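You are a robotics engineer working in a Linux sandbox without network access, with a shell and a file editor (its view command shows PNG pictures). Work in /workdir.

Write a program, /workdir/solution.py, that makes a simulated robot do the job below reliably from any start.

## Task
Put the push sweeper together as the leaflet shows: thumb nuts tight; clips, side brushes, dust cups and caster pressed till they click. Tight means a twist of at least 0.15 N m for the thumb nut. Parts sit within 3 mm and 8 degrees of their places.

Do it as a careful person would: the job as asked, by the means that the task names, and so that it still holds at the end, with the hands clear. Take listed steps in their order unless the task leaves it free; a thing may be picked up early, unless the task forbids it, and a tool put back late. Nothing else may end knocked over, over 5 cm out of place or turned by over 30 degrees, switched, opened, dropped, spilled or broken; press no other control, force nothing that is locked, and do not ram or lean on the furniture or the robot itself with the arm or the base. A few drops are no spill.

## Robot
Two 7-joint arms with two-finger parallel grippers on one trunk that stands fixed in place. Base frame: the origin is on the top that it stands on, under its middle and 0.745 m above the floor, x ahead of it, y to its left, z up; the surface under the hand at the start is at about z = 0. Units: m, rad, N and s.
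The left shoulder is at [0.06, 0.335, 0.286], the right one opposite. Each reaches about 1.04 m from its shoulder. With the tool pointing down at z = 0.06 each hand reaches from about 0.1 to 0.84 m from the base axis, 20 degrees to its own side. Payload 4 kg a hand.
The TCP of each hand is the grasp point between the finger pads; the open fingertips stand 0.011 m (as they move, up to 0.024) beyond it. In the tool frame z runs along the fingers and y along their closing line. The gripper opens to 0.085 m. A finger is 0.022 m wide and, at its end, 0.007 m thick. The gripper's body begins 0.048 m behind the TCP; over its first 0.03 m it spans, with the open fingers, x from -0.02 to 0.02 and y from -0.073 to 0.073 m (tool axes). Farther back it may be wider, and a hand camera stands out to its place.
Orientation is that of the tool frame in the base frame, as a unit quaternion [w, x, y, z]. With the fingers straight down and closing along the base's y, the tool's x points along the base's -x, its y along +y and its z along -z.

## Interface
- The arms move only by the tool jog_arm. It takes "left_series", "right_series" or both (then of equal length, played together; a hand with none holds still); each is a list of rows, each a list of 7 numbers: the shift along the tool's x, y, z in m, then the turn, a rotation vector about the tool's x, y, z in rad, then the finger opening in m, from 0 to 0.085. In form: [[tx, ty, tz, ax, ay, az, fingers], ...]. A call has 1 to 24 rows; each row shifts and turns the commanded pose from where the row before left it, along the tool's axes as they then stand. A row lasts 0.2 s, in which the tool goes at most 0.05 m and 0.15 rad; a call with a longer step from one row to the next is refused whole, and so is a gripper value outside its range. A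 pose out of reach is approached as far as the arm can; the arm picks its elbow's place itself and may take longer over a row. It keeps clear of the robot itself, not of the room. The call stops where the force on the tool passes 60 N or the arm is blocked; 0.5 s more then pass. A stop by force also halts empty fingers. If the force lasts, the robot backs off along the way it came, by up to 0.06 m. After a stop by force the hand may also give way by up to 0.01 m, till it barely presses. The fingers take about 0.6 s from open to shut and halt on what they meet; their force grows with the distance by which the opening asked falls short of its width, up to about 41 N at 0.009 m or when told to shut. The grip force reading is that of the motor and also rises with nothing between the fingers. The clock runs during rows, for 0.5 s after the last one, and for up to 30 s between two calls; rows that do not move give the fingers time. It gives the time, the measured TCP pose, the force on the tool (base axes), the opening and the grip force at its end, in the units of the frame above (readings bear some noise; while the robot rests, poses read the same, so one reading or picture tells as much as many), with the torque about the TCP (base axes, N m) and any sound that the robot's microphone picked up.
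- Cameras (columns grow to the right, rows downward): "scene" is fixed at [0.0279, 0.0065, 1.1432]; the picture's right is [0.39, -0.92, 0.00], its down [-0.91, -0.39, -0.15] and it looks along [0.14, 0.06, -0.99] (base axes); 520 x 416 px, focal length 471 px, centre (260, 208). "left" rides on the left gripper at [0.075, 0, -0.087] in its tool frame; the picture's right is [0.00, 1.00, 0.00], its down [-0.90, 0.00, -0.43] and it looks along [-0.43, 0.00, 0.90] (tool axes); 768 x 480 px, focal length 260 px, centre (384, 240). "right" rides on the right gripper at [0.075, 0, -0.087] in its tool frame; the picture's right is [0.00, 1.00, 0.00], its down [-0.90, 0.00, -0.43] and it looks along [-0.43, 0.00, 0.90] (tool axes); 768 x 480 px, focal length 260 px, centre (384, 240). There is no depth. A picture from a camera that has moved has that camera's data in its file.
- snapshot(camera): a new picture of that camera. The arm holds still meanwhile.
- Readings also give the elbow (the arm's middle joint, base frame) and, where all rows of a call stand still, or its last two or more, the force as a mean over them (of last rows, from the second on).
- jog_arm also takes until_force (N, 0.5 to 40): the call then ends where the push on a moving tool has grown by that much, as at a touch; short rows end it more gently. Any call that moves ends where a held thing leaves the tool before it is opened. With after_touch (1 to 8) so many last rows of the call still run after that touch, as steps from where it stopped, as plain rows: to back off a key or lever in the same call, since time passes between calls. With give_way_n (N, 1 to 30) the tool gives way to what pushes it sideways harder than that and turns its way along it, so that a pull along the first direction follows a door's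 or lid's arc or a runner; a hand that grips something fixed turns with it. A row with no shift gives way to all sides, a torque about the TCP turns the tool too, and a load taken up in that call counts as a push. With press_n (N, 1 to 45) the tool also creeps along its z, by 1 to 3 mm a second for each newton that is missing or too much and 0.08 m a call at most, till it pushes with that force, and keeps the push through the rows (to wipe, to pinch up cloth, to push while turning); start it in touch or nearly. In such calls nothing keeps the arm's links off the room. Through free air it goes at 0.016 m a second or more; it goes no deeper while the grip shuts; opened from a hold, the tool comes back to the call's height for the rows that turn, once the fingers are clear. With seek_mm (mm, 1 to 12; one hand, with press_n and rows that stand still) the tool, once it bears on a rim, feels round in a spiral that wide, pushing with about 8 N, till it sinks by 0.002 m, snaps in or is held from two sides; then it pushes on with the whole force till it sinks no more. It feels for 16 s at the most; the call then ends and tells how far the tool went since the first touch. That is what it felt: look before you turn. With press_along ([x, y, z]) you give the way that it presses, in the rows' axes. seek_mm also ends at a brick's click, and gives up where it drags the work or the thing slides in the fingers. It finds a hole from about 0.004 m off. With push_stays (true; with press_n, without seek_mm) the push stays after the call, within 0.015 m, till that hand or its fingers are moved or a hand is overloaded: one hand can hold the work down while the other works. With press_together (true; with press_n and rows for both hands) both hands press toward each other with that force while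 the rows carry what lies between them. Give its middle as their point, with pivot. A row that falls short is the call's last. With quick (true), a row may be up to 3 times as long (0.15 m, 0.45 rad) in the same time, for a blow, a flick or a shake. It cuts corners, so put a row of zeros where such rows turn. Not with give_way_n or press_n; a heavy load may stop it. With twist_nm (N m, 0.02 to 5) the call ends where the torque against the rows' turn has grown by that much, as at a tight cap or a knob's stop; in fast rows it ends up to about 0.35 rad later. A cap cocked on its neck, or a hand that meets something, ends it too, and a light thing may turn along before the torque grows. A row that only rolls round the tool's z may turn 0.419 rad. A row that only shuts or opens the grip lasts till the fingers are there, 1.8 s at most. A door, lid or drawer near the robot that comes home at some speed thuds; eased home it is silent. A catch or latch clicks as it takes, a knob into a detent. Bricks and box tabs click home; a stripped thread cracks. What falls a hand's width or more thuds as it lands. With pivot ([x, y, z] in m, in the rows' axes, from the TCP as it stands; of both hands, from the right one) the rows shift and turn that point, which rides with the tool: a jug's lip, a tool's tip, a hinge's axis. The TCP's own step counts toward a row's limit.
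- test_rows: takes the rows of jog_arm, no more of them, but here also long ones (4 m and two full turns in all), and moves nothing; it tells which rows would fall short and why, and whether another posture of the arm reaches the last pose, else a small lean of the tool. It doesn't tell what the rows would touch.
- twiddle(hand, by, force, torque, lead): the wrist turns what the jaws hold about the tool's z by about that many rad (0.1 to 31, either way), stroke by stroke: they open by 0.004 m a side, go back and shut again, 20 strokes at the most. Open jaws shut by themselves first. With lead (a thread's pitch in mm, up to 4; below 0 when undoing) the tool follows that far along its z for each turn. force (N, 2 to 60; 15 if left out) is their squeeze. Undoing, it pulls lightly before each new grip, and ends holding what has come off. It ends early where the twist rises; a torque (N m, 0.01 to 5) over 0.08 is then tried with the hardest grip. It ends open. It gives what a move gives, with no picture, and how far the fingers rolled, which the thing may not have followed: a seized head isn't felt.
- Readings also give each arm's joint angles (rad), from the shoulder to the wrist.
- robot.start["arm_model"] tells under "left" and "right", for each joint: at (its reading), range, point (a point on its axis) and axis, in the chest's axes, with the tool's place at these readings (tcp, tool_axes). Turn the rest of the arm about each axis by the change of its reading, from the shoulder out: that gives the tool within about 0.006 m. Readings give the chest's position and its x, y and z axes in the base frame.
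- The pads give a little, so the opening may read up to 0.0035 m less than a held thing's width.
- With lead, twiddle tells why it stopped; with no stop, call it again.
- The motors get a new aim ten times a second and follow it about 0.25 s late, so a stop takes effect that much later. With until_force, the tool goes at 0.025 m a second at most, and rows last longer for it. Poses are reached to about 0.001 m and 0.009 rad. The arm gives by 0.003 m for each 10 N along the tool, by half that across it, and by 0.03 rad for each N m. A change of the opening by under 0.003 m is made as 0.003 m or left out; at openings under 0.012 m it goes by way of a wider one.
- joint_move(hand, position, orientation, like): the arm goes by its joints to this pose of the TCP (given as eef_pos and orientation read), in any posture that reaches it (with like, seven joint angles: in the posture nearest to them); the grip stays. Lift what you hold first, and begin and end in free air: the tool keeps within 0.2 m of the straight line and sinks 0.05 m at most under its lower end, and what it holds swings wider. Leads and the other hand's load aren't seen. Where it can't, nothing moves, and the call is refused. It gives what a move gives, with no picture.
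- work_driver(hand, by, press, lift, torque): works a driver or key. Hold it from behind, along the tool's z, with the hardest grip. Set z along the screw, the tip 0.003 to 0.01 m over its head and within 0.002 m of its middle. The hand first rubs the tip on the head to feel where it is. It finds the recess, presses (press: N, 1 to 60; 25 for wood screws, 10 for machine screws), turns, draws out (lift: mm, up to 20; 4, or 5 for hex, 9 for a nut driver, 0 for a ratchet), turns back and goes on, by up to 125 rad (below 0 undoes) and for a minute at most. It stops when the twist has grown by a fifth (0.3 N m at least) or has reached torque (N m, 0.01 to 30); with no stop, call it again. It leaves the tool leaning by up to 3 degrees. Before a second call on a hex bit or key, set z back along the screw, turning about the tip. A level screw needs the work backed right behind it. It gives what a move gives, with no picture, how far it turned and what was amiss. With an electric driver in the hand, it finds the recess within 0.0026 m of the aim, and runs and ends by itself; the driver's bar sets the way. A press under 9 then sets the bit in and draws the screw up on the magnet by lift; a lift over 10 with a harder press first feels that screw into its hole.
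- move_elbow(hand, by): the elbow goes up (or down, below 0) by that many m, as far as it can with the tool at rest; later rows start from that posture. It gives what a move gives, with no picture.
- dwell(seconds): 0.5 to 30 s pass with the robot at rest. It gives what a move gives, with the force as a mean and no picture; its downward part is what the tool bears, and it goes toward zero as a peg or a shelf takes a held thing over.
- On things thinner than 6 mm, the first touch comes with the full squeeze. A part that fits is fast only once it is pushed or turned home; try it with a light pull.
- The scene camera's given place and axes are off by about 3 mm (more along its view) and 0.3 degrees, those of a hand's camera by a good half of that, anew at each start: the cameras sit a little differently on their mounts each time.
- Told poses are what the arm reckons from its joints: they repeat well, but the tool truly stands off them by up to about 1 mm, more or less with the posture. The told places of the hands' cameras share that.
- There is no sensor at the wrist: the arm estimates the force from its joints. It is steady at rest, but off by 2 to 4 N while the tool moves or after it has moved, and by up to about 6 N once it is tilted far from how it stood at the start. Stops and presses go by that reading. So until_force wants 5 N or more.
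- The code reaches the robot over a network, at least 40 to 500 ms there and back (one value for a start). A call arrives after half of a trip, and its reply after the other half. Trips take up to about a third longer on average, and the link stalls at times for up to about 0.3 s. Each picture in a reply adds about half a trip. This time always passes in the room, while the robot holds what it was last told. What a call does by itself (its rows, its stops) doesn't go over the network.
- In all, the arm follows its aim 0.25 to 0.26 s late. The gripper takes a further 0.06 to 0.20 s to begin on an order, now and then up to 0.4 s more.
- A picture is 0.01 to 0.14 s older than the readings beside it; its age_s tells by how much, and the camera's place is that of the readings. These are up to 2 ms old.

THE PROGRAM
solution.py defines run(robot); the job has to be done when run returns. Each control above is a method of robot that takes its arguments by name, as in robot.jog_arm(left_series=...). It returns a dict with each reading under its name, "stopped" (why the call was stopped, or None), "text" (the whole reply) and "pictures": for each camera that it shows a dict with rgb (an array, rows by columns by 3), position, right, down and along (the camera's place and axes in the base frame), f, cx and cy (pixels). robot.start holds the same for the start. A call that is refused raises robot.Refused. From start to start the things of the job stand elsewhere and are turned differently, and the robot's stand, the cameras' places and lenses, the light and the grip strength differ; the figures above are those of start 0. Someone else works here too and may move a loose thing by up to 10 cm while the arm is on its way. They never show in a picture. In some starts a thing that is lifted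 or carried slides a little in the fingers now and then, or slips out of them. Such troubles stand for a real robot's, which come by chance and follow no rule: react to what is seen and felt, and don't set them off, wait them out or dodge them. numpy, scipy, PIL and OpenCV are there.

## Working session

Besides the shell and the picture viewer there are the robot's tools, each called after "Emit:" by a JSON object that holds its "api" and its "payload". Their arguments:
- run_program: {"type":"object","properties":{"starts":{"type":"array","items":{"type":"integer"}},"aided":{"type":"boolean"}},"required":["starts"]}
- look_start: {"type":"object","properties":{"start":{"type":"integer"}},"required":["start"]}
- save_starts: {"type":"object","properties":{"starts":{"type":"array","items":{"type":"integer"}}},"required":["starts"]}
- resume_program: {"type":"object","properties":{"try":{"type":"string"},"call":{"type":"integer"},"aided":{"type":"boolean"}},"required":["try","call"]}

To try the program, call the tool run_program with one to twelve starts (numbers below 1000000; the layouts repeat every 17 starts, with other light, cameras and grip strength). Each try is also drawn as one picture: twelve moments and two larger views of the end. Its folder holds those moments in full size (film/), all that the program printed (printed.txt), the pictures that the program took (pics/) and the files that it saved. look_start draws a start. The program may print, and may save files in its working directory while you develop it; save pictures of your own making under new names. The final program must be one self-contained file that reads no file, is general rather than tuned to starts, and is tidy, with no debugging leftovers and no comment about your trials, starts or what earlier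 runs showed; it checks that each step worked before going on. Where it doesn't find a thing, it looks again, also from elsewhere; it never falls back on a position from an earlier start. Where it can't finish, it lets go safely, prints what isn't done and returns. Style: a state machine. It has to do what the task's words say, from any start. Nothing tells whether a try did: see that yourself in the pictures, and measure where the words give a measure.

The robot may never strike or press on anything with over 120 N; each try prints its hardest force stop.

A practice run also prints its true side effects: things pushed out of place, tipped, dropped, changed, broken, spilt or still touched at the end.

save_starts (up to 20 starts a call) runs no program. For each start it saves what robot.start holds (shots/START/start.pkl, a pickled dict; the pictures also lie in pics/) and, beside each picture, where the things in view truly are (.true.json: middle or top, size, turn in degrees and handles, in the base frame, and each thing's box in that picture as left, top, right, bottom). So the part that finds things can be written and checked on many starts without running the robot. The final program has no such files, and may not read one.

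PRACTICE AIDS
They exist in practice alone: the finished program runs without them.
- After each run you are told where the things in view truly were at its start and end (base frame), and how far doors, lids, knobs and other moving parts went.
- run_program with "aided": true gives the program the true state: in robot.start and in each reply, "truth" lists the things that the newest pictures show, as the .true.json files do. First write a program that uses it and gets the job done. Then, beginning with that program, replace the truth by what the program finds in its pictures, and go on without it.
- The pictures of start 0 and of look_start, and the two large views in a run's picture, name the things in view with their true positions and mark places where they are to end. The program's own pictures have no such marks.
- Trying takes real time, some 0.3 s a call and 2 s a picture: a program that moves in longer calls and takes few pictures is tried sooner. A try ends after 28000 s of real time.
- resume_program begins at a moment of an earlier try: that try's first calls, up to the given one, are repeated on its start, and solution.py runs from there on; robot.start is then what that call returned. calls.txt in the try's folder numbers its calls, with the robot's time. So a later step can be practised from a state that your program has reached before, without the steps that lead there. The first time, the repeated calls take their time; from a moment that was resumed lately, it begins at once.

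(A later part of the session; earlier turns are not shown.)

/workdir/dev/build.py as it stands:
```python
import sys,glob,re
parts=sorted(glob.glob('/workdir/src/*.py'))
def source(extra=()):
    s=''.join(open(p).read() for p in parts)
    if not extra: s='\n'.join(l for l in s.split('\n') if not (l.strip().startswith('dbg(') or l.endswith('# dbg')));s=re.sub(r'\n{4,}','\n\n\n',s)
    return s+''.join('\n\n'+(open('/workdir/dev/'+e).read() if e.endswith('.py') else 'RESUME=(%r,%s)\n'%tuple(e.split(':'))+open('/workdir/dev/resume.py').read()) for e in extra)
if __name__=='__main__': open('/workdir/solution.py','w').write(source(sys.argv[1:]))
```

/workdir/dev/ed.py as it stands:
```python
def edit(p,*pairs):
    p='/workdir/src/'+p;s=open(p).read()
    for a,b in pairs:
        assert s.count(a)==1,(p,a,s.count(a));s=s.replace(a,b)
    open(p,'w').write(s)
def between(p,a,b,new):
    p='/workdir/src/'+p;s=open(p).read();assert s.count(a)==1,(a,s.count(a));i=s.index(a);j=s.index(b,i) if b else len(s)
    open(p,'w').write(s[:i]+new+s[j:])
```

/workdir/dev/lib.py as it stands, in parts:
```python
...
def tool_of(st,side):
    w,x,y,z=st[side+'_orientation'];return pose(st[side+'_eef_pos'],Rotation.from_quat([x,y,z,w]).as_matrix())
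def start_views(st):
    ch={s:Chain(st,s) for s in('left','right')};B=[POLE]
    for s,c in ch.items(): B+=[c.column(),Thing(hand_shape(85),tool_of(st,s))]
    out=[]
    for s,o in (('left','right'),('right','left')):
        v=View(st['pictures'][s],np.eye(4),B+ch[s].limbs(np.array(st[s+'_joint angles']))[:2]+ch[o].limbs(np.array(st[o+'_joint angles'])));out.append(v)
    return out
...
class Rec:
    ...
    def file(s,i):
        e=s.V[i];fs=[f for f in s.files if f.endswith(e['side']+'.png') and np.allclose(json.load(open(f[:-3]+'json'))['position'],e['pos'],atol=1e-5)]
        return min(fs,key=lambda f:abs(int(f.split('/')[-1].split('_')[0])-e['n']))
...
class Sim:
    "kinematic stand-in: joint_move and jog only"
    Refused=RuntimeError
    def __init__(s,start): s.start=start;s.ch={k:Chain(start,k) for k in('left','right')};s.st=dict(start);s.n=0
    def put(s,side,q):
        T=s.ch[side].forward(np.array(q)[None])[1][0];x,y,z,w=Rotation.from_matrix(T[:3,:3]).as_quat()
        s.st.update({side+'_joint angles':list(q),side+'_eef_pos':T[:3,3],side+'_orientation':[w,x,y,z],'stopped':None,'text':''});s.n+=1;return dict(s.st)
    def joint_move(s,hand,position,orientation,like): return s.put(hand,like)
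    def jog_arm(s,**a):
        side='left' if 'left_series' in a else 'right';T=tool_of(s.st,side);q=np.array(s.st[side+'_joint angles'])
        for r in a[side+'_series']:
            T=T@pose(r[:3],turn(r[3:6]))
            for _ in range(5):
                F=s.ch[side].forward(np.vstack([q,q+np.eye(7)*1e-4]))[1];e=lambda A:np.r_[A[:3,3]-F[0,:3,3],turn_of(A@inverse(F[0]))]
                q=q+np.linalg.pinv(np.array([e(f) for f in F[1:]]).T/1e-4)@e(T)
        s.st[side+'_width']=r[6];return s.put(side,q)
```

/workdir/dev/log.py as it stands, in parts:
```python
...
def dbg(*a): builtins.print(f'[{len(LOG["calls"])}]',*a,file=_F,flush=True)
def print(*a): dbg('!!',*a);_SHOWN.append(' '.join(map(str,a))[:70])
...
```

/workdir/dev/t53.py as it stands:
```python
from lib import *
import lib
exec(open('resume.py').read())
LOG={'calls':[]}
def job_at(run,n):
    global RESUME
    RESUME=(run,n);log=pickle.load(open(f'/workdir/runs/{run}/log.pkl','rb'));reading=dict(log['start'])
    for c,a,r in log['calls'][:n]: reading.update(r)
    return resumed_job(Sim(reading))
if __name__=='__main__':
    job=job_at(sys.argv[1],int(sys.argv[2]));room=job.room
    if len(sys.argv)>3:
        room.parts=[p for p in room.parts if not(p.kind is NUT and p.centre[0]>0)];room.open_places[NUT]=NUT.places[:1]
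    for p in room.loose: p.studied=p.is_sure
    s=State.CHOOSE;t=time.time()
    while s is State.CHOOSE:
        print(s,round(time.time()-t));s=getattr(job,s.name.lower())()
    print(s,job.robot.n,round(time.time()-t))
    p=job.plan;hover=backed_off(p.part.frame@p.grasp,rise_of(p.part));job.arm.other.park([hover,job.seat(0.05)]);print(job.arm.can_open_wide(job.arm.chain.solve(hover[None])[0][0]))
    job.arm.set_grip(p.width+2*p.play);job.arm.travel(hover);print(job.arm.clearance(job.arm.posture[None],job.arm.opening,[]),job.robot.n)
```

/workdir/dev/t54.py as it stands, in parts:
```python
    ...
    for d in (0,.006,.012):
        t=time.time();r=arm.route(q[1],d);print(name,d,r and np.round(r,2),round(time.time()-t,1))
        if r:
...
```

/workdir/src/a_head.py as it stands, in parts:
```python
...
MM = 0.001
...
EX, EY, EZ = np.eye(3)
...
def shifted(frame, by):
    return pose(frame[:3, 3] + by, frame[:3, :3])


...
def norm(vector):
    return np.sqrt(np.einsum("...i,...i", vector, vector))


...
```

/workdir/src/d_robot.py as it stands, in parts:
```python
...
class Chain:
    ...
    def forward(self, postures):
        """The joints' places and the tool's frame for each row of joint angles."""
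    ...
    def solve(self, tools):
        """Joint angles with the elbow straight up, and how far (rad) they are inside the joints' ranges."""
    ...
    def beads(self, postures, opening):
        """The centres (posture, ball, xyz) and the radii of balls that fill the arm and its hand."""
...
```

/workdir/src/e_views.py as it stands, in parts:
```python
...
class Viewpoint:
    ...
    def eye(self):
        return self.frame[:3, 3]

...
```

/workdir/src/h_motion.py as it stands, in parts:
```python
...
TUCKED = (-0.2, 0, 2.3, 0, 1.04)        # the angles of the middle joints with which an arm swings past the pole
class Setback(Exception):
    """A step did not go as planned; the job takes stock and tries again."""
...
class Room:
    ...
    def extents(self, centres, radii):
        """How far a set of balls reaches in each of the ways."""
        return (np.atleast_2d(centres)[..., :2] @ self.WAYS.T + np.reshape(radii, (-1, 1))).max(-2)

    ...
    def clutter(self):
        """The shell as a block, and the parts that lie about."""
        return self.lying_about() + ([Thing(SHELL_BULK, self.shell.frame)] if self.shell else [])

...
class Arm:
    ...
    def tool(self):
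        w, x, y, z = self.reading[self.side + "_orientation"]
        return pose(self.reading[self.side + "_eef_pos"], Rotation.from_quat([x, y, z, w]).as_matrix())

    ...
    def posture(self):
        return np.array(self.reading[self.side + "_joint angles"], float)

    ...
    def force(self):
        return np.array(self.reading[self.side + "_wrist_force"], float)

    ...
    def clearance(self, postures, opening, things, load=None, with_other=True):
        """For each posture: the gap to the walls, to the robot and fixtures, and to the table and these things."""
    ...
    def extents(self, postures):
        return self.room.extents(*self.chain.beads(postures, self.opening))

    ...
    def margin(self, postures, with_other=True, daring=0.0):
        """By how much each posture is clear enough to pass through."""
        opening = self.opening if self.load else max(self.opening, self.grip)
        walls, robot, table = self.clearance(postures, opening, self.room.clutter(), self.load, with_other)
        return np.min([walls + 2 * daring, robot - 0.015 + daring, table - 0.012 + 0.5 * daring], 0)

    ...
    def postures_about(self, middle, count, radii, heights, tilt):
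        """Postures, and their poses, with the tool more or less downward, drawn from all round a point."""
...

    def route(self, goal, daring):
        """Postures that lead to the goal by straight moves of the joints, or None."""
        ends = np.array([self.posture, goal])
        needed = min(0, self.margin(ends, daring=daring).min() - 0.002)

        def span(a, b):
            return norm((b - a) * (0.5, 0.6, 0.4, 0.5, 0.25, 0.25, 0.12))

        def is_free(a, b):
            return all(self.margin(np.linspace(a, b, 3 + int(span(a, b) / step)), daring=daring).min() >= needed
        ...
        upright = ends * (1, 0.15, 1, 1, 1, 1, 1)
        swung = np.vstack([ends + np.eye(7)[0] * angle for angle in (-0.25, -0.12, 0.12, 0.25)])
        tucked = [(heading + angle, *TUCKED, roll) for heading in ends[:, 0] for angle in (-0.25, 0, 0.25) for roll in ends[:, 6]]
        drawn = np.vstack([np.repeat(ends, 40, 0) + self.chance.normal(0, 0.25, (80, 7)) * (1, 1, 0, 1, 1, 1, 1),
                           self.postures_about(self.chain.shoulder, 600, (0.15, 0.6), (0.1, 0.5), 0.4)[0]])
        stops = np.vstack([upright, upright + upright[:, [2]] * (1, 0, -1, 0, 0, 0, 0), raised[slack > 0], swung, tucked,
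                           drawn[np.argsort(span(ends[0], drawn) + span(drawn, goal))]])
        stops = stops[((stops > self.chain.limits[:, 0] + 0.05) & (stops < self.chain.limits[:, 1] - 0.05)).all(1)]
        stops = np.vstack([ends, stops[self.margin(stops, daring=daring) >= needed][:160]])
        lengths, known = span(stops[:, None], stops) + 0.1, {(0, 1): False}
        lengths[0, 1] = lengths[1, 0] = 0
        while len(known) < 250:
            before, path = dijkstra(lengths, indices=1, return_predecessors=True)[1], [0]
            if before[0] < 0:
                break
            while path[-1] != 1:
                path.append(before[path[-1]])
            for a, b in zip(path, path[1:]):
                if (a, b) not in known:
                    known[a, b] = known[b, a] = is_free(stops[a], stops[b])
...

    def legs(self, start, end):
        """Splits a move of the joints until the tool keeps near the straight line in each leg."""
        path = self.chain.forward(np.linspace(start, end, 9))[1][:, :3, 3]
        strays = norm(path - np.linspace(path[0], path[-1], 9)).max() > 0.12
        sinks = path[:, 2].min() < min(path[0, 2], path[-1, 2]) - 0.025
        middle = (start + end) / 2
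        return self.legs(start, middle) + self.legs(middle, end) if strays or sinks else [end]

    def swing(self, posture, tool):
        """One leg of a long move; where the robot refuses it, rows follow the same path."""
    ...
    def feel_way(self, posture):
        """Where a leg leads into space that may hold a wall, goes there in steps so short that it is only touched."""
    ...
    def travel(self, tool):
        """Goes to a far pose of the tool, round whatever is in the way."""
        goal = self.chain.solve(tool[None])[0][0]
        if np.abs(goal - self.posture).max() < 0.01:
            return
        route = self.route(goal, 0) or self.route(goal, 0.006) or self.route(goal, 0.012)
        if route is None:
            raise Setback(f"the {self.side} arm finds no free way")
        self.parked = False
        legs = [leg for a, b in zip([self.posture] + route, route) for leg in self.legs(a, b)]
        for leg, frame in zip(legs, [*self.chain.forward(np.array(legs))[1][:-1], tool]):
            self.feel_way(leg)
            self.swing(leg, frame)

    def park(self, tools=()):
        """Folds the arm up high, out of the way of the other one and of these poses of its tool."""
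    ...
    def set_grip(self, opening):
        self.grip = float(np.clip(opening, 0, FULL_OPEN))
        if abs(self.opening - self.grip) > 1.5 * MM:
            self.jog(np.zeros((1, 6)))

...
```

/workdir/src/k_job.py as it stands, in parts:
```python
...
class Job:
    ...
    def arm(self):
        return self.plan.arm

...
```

```bash
cd /workdir; cat > dev/t55.py <<'EOF'
from t53 import *
job=job_at('021_start57',501);room=job.room;arm=job.arms[0]
job.arms[1].park();print(arm.posture,arm.opening,arm.grip);arm.set_grip(0.035)
room.hoped=0.1
g=np.array([2.369,0.737,0.,1.631,0.382,1.197,0.545])
def show(a,b):
    P=np.linspace(a,b,25);print(np.round(a,2),np.round(b,2));print(np.array(arm.clearance(P,0.035,room.clutter())).round(3))
for d in (0.12,0.25,0.4,0.6):
    s=g+np.eye(7)[0]*d;show(g,s);t=np.r_[s[0],TUCKED,g[6]];show(s,t)
show(t,np.r_[0.3,t[1:]])
EOF
cd dev; python t55.py
```

```text
[ 0.255 -0.157  0.     1.379  0.     1.918  0.005] 0.085 0.085
[2.37 0.74 0.   1.63 0.38 1.2  0.55] [2.49 0.74 0.   1.63 0.38 1.2  0.55]
[[-0.051 -0.053 -0.055 -0.056 -0.058 -0.06  -0.061 -0.063 -0.064 -0.066 -0.067 -0.069 -0.071 -0.072 -0.074 -0.076 -0.078 -0.079 -0.081 -0.083 -0.084 -0.086 -0.088 -0.089 -0.091]
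 [ 0.014  0.016  0.018  0.02   0.021  0.023  0.024  0.026  0.027  0.028  0.029  0.029  0.03   0.031  0.031  0.032  0.033  0.033  0.034  0.035  0.035  0.036  0.037  0.037  0.037]
 [ 0.063  0.063  0.063  0.063  0.063  0.063  0.063  0.063  0.063  0.063  0.063  0.063  0.063  0.063  0.063  0.063  0.063  0.063  0.063  0.064  0.064  0.064  0.064  0.064  0.064]]
[2.49 0.74 0.   1.63 0.38 1.2  0.55] [ 2.49 -0.2   0.    2.3   0.    1.04  0.55]
[[-0.091 -0.084 -0.076 -0.068 -0.061 -0.053 -0.045 -0.037 -0.03  -0.023 -0.016 -0.009 -0.006 -0.003 -0.     0.003  0.006  0.009  0.012  0.015  0.018  0.021  0.023  0.025  0.028]
 [ 0.037  0.026  0.016  0.006  0.01   0.018  0.027  0.023  0.027  0.036  0.042  0.036  0.034  0.043  0.052  0.053  0.041  0.05   0.06   0.038  0.047  0.056  0.065  0.048  0.051]
 [ 0.064  0.073  0.083  0.092  0.101  0.11   0.118  0.125  0.133  0.14   0.146  0.152  0.158  0.163  0.168  0.172  0.176  0.179  0.183  0.185  0.187  0.189  0.19   0.19   0.19 ]]
[2.37 0.74 0.   1.63 0.38 1.2  0.55] [2.62 0.74 0.   1.63 0.38 1.2  0.55]
[[-0.051 -0.055 -0.058 -0.061 -0.065 -0.068 -0.072 -0.075 -0.079 -0.082 -0.086 -0.089 -0.093 -0.096 -0.1   -0.103 -0.106 -0.11  -0.113 -0.117 -0.121 -0.124 -0.128 -0.131 -0.135]
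 [ 0.014  0.018  0.021  0.025  0.027  0.029  0.03   0.032  0.033  0.035  0.036  0.037  0.037  0.037  0.036  0.037  0.037  0.037  0.037  0.037  0.026  0.028  0.03   0.032  0.034]
 [ 0.063  0.063  0.063  0.063  0.063  0.063  0.063  0.063  0.063  0.064  0.064  0.064  0.064  0.064  0.064  0.064  0.064  0.064  0.064  0.065  0.065  0.067  0.069  0.071  0.072]]
[2.62 0.74 0.   1.63 0.38 1.2  0.55] [ 2.62 -0.2   0.    2.3   0.    1.04  0.55]
[[-0.135 -0.127 -0.119 -0.112 -0.104 -0.097 -0.089 -0.081 -0.073 -0.066 -0.058 -0.051 -0.044 -0.04  -0.036 -0.032 -0.027 -0.023 -0.019 -0.015 -0.012 -0.008 -0.004 -0.001  0.003]
 [ 0.034  0.026  0.021  0.027  0.034  0.04   0.036  0.043  0.05   0.035  0.042  0.049  0.057  0.04   0.048  0.055  0.038  0.046  0.053  0.04   0.047  0.055  0.056  0.063  0.064]
 [ 0.072  0.079  0.085  0.092  0.101  0.11   0.118  0.126  0.133  0.14   0.146  0.153  0.159  0.164  0.168  0.173  0.177  0.18   0.183  0.185  0.187  0.193  0.197  0.2    0.2  ]]
[2.37 0.74 0.   1.63 0.38 1.2  0.55] [2.77 0.74 0.   1.63 0.38 1.2  0.55]
[[-0.051 -0.057 -0.062 -0.067 -0.073 -0.079 -0.084 -0.09  -0.095 -0.101 -0.106 -0.112 -0.118 -0.123 -0.129 -0.135 -0.14  -0.145 -0.151 -0.156 -0.162 -0.168 -0.174 -0.179 -0.185]
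 [ 0.014  0.02   0.025  0.029  0.031  0.033  0.035  0.037  0.037  0.037  0.037  0.037  0.024  0.027  0.03   0.034  0.037  0.037  0.037  0.025  0.029  0.033  0.038  0.036  0.041]
 [ 0.063  0.063  0.063  0.063  0.063  0.063  0.064  0.064  0.064  0.064  0.064  0.064  0.065  0.067  0.069  0.072  0.075  0.079  0.079  0.079  0.079  0.079  0.079  0.079  0.079]]
[2.77 0.74 0.   1.63 0.38 1.2  0.55] [ 2.77 -0.2   0.    2.3   0.    1.04  0.55]
[[-0.185 -0.177 -0.169 -0.161 -0.154 -0.146 -0.138 -0.13  -0.121 -0.113 -0.104 -0.095 -0.086 -0.078 -0.073 -0.067 -0.062 -0.057 -0.052 -0.047 -0.042 -0.037 -0.032 -0.027 -0.022]
 [ 0.041  0.04   0.035  0.04   0.044  0.039  0.038  0.043  0.048  0.036  0.041  0.046  0.041  0.04   0.042  0.048  0.054  0.06   0.066  0.072  0.073  0.08   0.072  0.066  0.075]
 [ 0.079  0.089  0.093  0.097  0.103  0.11   0.118  0.126  0.134  0.14   0.147  0.153  0.159  0.165  0.171  0.176  0.182  0.188  0.194  0.199  0.203  0.204  0.206  0.206  0.207]]
[2.37 0.74 0.   1.63 0.38 1.2  0.55] [2.97 0.74 0.   1.63 0.38 1.2  0.55]
[[-0.051 -0.06  -0.067 -0.076 -0.084 -0.093 -0.101 -0.109 -0.118 -0.126 -0.135 -0.143 -0.151 -0.159 -0.168 -0.176 -0.185 -0.193 -0.2   -0.209 -0.217 -0.226 -0.234 -0.241 -0.249]
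 [ 0.014  0.023  0.029  0.032  0.035  0.037  0.037  0.037  0.024  0.029  0.034  0.037  0.037  0.027  0.033  0.04   0.041  0.035  0.044  0.053  0.062  0.066  0.062  0.067  0.071]
 [ 0.063  0.063  0.063  0.063  0.064  0.064  0.064  0.064  0.065  0.069  0.072  0.078  0.079  0.079  0.079  0.079  0.079  0.079  0.079  0.079  0.079  0.079  0.079  0.079  0.079]]
[2.97 0.74 0.   1.63 0.38 1.2  0.55] [ 2.97 -0.2   0.    2.3   0.    1.04  0.55]
[[-0.249 -0.241 -0.233 -0.224 -0.215 -0.206 -0.196 -0.186 -0.176 -0.166 -0.155 -0.144 -0.133 -0.122 -0.115 -0.109 -0.102 -0.095 -0.089 -0.082 -0.075 -0.068 -0.061 -0.055 -0.048]
 [ 0.071  0.064  0.077  0.073  0.065  0.062  0.066  0.07   0.066  0.071  0.076  0.081  0.073  0.069  0.074  0.079  0.084  0.089  0.094  0.099  0.104  0.1    0.089  0.079  0.069]
 [ 0.079  0.089  0.099  0.108  0.117  0.125  0.133  0.141  0.148  0.155  0.162  0.168  0.174  0.179  0.184  0.188  0.192  0.195  0.198  0.201  0.203  0.204  0.206  0.206  0.207]]
[ 2.97 -0.2   0.    2.3   0.    1.04  0.55] [ 0.3  -0.2   0.    2.3   0.    1.04  0.55]
[[-0.048 -0.034 -0.018  0.     0.021  0.044  0.059  0.056  0.053  0.051  0.05   0.05   0.05   0.05   0.05   0.05   0.05   0.05   0.05   0.05   0.05   0.05   0.05   0.051  0.052]
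 [ 0.069  0.063  0.075  0.066  0.055  0.042  0.065  0.05   0.048  0.041  0.036  0.038  0.049  0.064  0.067  0.036  0.04   0.047  0.045  0.041  0.074  0.051  0.063  0.07   0.073]
 [ 0.207  0.207  0.207  0.203  0.19   0.188  0.173  0.173  0.173  0.173  0.173  0.173  0.168  0.159  0.149  0.149  0.149  0.149  0.149  0.149  0.149  0.149  0.149  0.151  0.158]]
```

```bash
cd /workdir/dev; sed -i 's/while len(known) < 250:/while len(known) < 1500:/' ../src/h_motion.py; python t54.py | tail -42 | cut -c1-200
```

```text
caster [0.77  0.067 0.011]
thumb nut [-0.266 -0.155  0.012]
dust cup [-0.296 -0.157  0.043]
cover [0.42  0.027 0.013]
dust cup [ 0.051 -0.673  0.043]
thumb nut [-0.073 -0.665  0.012]
dust cup [0.296 0.209 0.02 ]
small gear [0.611 0.124 0.011]
small gear [ 0.755 -0.012  0.011]
thumb nut [-0.156 -0.306  0.012]
thumb nut [-0.545  0.16   0.012]
wheel [-0.498  0.101  0.026]
dust cup [-0.302 -0.426  0.043]
thumb nut [-0.569  0.077  0.012]
thumb nut [-0.469  0.082  0.012]
dust cup [-0.07  -0.609  0.043]
dust cup [0.298 0.16  0.017]
dust cup [ 0.184 -0.42   0.017]
side brush [ 0.333 -0.426  0.008]
thumb nut [-0.046 -0.38   0.012]
side brush [0.222 0.257 0.008]
dust cup [0.11  0.065 0.017]
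caster [0.219 0.106 0.011]
thumb nut [-0.137 -0.019  0.008]
same 0 None 2.7
same 0.006 [[ 0.95  0.05  0.    1.61  0.3   1.46  1.62]
 [ 1.78 -0.   -0.    2.14  0.27  1.23  0.77]
 [ 2.17 -0.06 -0.    2.41  0.25  0.93  0.86]
 [ 2.24  0.42  0.    1.9   0.17  1.25  0.45]
 [ 2.48  0.51  0.    1.77  0.27  1.41  0.8 ]
 [ 2.37  0.74  0.    1.63  0.38  1.2   0.55]] 1.8
[0.   0.   0.   0.   0.   0.   0.   0.   0.   0.   0.   0.   0.   0.   0.01 0.01 0.02 0.02 0.03 0.09 0.12 0.12 0.11 0.11 0.11 0.11 0.1  0.09 0.08 0.02 0.   0.   0.   0.   0.   0.   0.   0.   0.
 0.   0.   0.   0.   0.   0.   0.   0.   0.  ]
all.1 0 None 3.1
all.1 0.006 None 4.6
all.1 0.012 None 3.7
all.15 0 None 4.0
all.15 0.006 None 3.0
all.15 0.012 None 2.9
all.3 0 None 4.3
all.3 0.006 None 3.8
all.3 0.012 None 2.8
```

```bash
cd /workdir; cat > dev/t55.py <<'EOF'
from t53 import *
job=job_at('021_start57',501);room=job.room;arm=job.arms[0]
job.arms[1].park();print(arm.posture,arm.opening,arm.grip);arm.set_grip(0.035)
room.hoped=0.3
g=np.array([2.369,0.737,0.,1.631,0.382,1.197,0.545])
s=g+np.eye(7)[0]*.25;t=np.r_[s[0],TUCKED,g[6]];u=np.r_[arm.posture[0],t[1:]]
R=[arm.posture,u,t,s,g]
for a,b in zip(R,R[1:]): print(arm.margin(np.linspace(a,b,20)).round(3))
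print(arm.route(g,0))
EOF
cd dev; python t55.py
```

```text
[ 0.255 -0.157  0.     1.379  0.     1.918  0.005] 0.085 0.085
[0.106 0.105 0.105 0.104 0.104 0.104 0.104 0.104 0.104 0.103 0.101 0.099 0.096 0.093 0.089 0.084 0.079 0.073 0.067 0.06 ]
[0.06  0.056 0.049 0.037 0.058 0.028 0.037 0.029 0.023 0.05  0.053 0.035 0.022 0.022 0.028 0.035 0.029 0.025 0.036 0.049]
[0.049 0.047 0.043 0.034 0.026 0.036 0.026 0.041 0.032 0.023 0.037 0.028 0.035 0.032 0.023 0.025 0.018 0.009 0.008 0.019]
[ 0.019  0.016  0.014  0.011  0.022  0.022  0.022  0.022  0.02   0.022  0.022  0.021  0.019  0.018  0.016  0.014  0.012  0.008  0.004 -0.001]
None
```

```bash
cd /workdir/dev; python - <<'EOF'
from ed import *
edit('h_motion.py',("while len(known) < 1500:","while len(known) < 300:"),
("""    def route(self, goal, daring):
        \"\"\"Postures that lead to the goal by straight moves of the joints, or None.\"\"\"""","""    def route(self, goal, daring, choice):
        \"\"\"Postures, from a choice of so many, that lead to the goal by straight moves of the joints; or None.\"\"\""""),
("needed][:160]])","needed][:choice]])"),
("""        route = self.route(goal, 0) or self.route(goal, 0.006) or self.route(goal, 0.012)
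""","""        route = next(filter(None, (self.route(goal, daring, choice) for daring in (0, 0.006, 0.012) for choice in (160, 30))), None)
"""))
EOF
sed -i 's/arm.route(q\[1\],d)/arm.route(q[1],d,30)/' t54.py; python t54.py | tail -22 | cut -c1-200; python t53.py 021_start57 501 x | grep -v felt | tail
```

```text
dust cup [ 0.184 -0.42   0.017]
side brush [ 0.333 -0.426  0.008]
thumb nut [-0.046 -0.38   0.012]
side brush [0.222 0.257 0.008]
dust cup [0.11  0.065 0.017]
caster [0.219 0.106 0.011]
thumb nut [-0.137 -0.019  0.008]
same 0 None 0.6
same 0.006 None 0.6
same 0.012 None 0.6
all.1 0 None 0.6
all.1 0.006 None 0.6
all.1 0.012 None 0.6
all.15 0 None 0.6
all.15 0.006 None 0.7
all.15 0.012 None 0.7
all.3 0 [[ 0.51 -0.2   0.    2.3   0.    1.04  0.  ]
 [ 2.12 -0.2   0.    2.3   0.    1.04  0.55]
 [ 2.62  0.74  0.    1.63  0.38  1.2   0.55]
 [ 2.37  0.74  0.    1.63  0.38  1.2   0.55]] 0.6
[0.   0.   0.   0.   0.   0.   0.   0.   0.04 0.05 0.05 0.05 0.05 0.05 0.05 0.05 0.05 0.05 0.11 0.17 0.2  0.2  0.2  0.19 0.18 0.16 0.14 0.12 0.09 0.02 0.   0.   0.   0.   0.   0.   0.   0.   0.
 0.   0.   0.   0.   0.   0.   0.   0.   0.  ]
State.CHOOSE 0
PLAN thumb nut left 5.1 staged [-0.137 -0.019  0.008] w 25.2 lean 30 30
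State.APPROACH 0 7
TrueTraceback (most recent call last):
  File "/workdir/dev/t53.py", line 20, in <module>
    job.arm.set_grip(p.width+2*p.play);job.arm.travel(hover);print(job.arm.clearance(job.arm.posture[None],job.arm.opening,[]),job.robot.n)
                                       ~~~~~~~~~~~~~~^^^^^^^
  File "/workdir/src/h_motion.py", line 315, in travel
    raise Setback(f"the {self.side} arm finds no free way")
lib.Setback: the left arm finds no free way
```

```bash
cd /workdir/dev; python - <<'EOF'
from ed import *
between('h_motion.py',"    def route(self, goal, daring, choice):","    def legs(self",'''    def route(self, goal, daring, power):
        """Postures that lead to the goal by straight moves of the joints, or None. A higher power tries shorter moves."""
        ends = np.array([self.posture, goal])
        needed = min(0, self.margin(ends, daring=daring).min() - 0.002)

        def span(a, b):
            return norm((b - a) * (0.5, 0.6, 0.4, 0.5, 0.25, 0.25, 0.12))

        def is_free(a, b):
            return all(self.margin(np.linspace(a, b, 3 + int(span(a, b) / step)), daring=daring).min() >= needed
                       for step in (0.08, 0.012))

        if is_free(*ends):
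            return [goal]
        stops = self.stops_near(ends, 40 * power ** 2)
        stops = stops[self.margin(stops, daring=daring) >= needed]
        stops = np.vstack([ends, stops[np.argsort(span(ends[0], stops) + span(stops, goal))[:150 * power]]])
        lengths, known = (span(stops[:, None], stops) + 0.1) ** power, {}
        while len(known) < 250 * power ** 2:
            before, path = dijkstra(lengths, indices=1, return_predecessors=True)[1], [0]
            if before[0] < 0:
                break
            while path[-1] != 1:
                path.append(before[path[-1]])
            for a, b in zip(path, path[1:]):
                if (a, b) not in known:
                    known[a, b] = known[b, a] = is_free(stops[a], stops[b])
                    lengths[a, b] = lengths[b, a] = 0.5 * lengths[a, b] * known[a, b]
                if not known[a, b]:
                    break
            else:
                kept = [0]
                for k in range(1, len(path) - 1):
                    kept += [path[k]] * (not is_free(stops[kept[-1]], stops[path[k + 1]]))
                return [*stops[kept[1:]], goal]
        return None

    def stops_near(self, ends, count):
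        """Postures by way of which the arm may get from one end to the other."""
        tools = self.chain.forward(ends)[1]
        raised, slack = self.chain.solve(np.array([shifted(tool, EZ * up) for tool in tools for up in (0.02, 0.06, 0.15)]))
        upright = ends * (1, 0.15, 1, 1, 1, 1, 1)
        tucked = np.array([(heading, *TUCKED, roll) for heading, roll in np.linspace(*ends[:, [0, 6]], 6)])
        scattered = np.repeat([*ends, *(ends + tucked[[0, -1]]) / 2], [count, count, count // 4, count // 4], 0)
        stops = np.vstack([upright, upright + upright[:, [2]] * (1, 0, -1, 0, 0, 0, 0), raised[slack > 0], tucked,
                           scattered + self.chance.normal(0, 0.25, scattered.shape) * (1, 1, 0, 1, 1, 1, 1),
                           self.postures_about(self.chain.shoulder, 600, (0.15, 0.6), (0.1, 0.5), 0.4)[0]])
        return stops[((stops > self.chain.limits[:, 0] + 0.05) & (stops < self.chain.limits[:, 1] - 0.05)).all(1)]

''')
edit('h_motion.py',("(self.route(goal, daring, choice) for daring in (0, 0.006, 0.012) for choice in (160, 30))","(self.route(goal, daring, power) for daring in (0, 0.006, 0.012) for power in (1, 2))"))
EOF
sed -i 's/arm.route(q\[1\],d,30)/arm.route(q[1],d,2)/' t54.py; python t54.py | tail -32 | cut -c1-200; python t53.py 021_start57 501 x | grep -v felt | tail
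```

```text
 [ 2.04 -0.13 -0.    2.21  0.22  1.34  0.63]
 [ 2.33  0.28  0.    1.87 -0.03  1.44  0.36]
 [ 2.41  0.48  0.    1.78  0.37  1.23  0.48]
 [ 2.37  0.7   0.    1.62  0.37  1.24  0.56]
 [ 2.37  0.74  0.    1.63  0.38  1.2   0.55]] 0.8
[0.   0.   0.   0.   0.   0.   0.   0.   0.01 0.02 0.02 0.02 0.01 0.01 0.01 0.01 0.02 0.02 0.03 0.06 0.09 0.1  0.11 0.11 0.11 0.11 0.1  0.09 0.08 0.02 0.   0.   0.   0.   0.   0.   0.   0.   0.
 0.   0.   0.   0.   0.   0.   0.   0.   0.  ]
all.1 0 None 2.3
all.1 0.006 [[ 1.52 -0.2   0.    2.3   0.    1.04  0.33]
 [ 2.63  0.28  0.    2.34  0.24  1.26  0.49]
 [ 2.5   0.93  0.    2.43  0.75  0.89  0.96]
 [ 2.45  0.74  0.    1.94  0.15  1.24  0.33]
 [ 2.33  0.77  0.    1.57  0.07  1.08  0.51]
 [ 2.37  0.74  0.    1.63  0.38  1.2   0.55]] 1.7
[0.   0.   0.   0.   0.   0.   0.   0.   0.03 0.05 0.05 0.05 0.05 0.05 0.05 0.04 0.04 0.04 0.04 0.07 0.1  0.1  0.11 0.11 0.11 0.11 0.11 0.1  0.09 0.03 0.   0.   0.   0.   0.   0.   0.   0.   0.
 0.   0.   0.   0.   0.   0.   0.   0.   0.  ]
all.15 0 [[ 1.3  -0.12 -0.    2.02 -0.12  1.14  0.84]
 [ 1.95 -0.2   0.    2.3   0.    1.04  0.44]
 [ 2.31  0.07  0.    2.05 -0.25  1.02  0.67]
 [ 2.62  0.39  0.    2.2  -0.03  0.69 -0.1 ]
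 [ 2.55  0.66  0.    1.98  0.22  0.92  0.35]
 [ 2.37  0.74  0.    1.63  0.38  1.2   0.55]] 1.2
[0.   0.   0.   0.   0.   0.   0.   0.   0.04 0.05 0.05 0.04 0.04 0.03 0.03 0.02 0.03 0.03 0.07 0.11 0.13 0.12 0.11 0.11 0.11 0.11 0.1  0.09 0.08 0.02 0.   0.   0.   0.   0.   0.   0.   0.   0.
 0.   0.   0.   0.   0.   0.   0.   0.   0.  ]
all.3 0 [[ 1.52 -0.2   0.    2.3   0.    1.04  0.33]
 [ 1.95 -0.2   0.    2.3   0.    1.04  0.44]
 [ 2.05 -0.03  0.    2.02 -0.14  1.24  0.69]
 [ 2.5   0.18  0.    1.8   0.09  0.94  0.53]
 [ 2.63  0.65  0.    1.77  0.34  1.01  0.58]
 [ 2.37  0.74  0.    1.63  0.38  1.2   0.55]] 0.5
[0.   0.   0.   0.   0.   0.   0.   0.   0.04 0.05 0.05 0.05 0.05 0.05 0.05 0.04 0.04 0.05 0.11 0.16 0.19 0.18 0.17 0.16 0.14 0.12 0.11 0.09 0.08 0.02 0.   0.   0.   0.   0.   0.   0.   0.   0.
 0.   0.   0.   0.   0.   0.   0.   0.   0.  ]
State.CHOOSE 0
PLAN thumb nut left 5.1 staged [-0.137 -0.019  0.008] w 25.2 lean 30 30
State.APPROACH 0 6
True
(array([0.02]), array([0.014]), array([0.079])) 99
```

```bash
cd /workdir/dev; cat > t56.py <<'EOF'
from lib import *
L=[];
for f in glob.glob('/workdir/runs/021_*/log.pkl'):
    log=pickle.load(open(f,'rb'));rd=dict(log['start'])
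    for c,a,r in log['calls']:
        if c=='joint_move' and r and 'stopped' in r:
            s=a['hand'];L.append((norm(np.subtract(r[s+'_eef_pos'],a['position']))/MM,norm(np.subtract(r[s+'_wrist_force'],rd[s+'_wrist_force'])),np.abs(np.subtract(r[s+'_joint angles'],rd[s+'_joint angles'])).max(),np.abs(np.subtract(r[s+'_joint angles'],a['like'])).max(),r['time']-rd['time']))
        if r: rd.update(r)
L=np.array(L);print(len(L));
for lo,hi in((0,.1),(.1,.3),(.3,1),(1,9)):
    m=(L[:,2]>=lo)&(L[:,2]<hi);print(lo,m.sum());print(np.percentile(L[m],[50,90,99,100],axis=0))
EOF
python t56.py
```

```text
961
0 88
[[0.477 0.224 0.    0.024 1.5  ]
 [0.701 2.14  0.077 0.044 4.8  ]
 [0.886 3.115 0.092 0.061 6.913]
 [0.95  3.809 0.094 0.065 7.   ]]
0.1 93
[[0.464 2.119 0.225 0.019 1.6  ]
 [0.949 3.383 0.282 0.067 3.78 ]
 [1.428 4.695 0.293 0.109 7.524]
 [1.523 5.02  0.293 0.175 7.8  ]]
0.3 385
[[ 0.513  2.059  0.682  0.021  3.1  ]
 [ 0.79   3.306  0.934  0.059  5.98 ]
 [ 1.08   4.664  0.993  0.318 14.1  ]
 [ 1.117  5.799  0.998  0.402 17.4  ]]
1 395
[[  0.444   2.012   1.583   0.03    6.3  ]
 [  0.7     3.112   3.337   0.075  12.22 ]
 [  0.972   4.397   4.985   0.244  17.418]
 [275.238   5.258   5.231   3.351  22.5  ]]
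```

```bash
cd /workdir/dev; python - <<'EOF'
from ed import *
between('h_motion.py',"    def feel_way(self, posture):","    def travel(self",'''    def feel_way(self, posture):
        """Where a leg leads into space that may hold a wall, gains that space in steps so short that it is only touched."""
        room, ends = self.room, self.chain.beads(np.array([self.posture, posture]), self.opening)[0]
        path = np.linspace(self.posture, posture, 2 + int(norm(ends[1] - ends[0]).max() / MM))
        tools, bounds = self.chain.forward(path)[1], np.maximum.accumulate(self.extents(path) - room.WALL_GAP)
        for k in range(len(path)):
            gains = bounds[k] - room.bounds
            if gains.max() < 2.5 * MM:
                continue
            before = self.force
            self.swing(path[k], tools[k])
            lag, push = norm(self.tool[:3, 3] - tools[k, :3, 3]), norm(self.force - before)
            dbg('  felt', k, round(lag / MM, 1), round(push, 1), gains.max().round(4))
            if lag > 1.2 * MM and push > 6 or lag > 3 * MM or push > 10:
                room.walled |= gains > MM
                room.hoped = room.hoped * ~room.walled
                self.swing(path[max(k - 20, 0)], tools[max(k - 20, 0)])
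                raise Setback(f"the {self.side} arm has touched a wall")
            room.bounds = np.maximum(room.bounds, bounds[k])

''')
EOF
python t53.py 021_start57 501 x | grep -v felt | tail -3;python t53.py 021_start38 190 | grep -v felt | tail -3; cd ..; python dev/build.py log.py
```

```text
State.APPROACH 0 7
True
(array([0.02]), array([0.014]), array([0.079])) 57
State.APPROACH 0 5
True
(array([0.045]), array([0.04]), array([0.084])) 8
```

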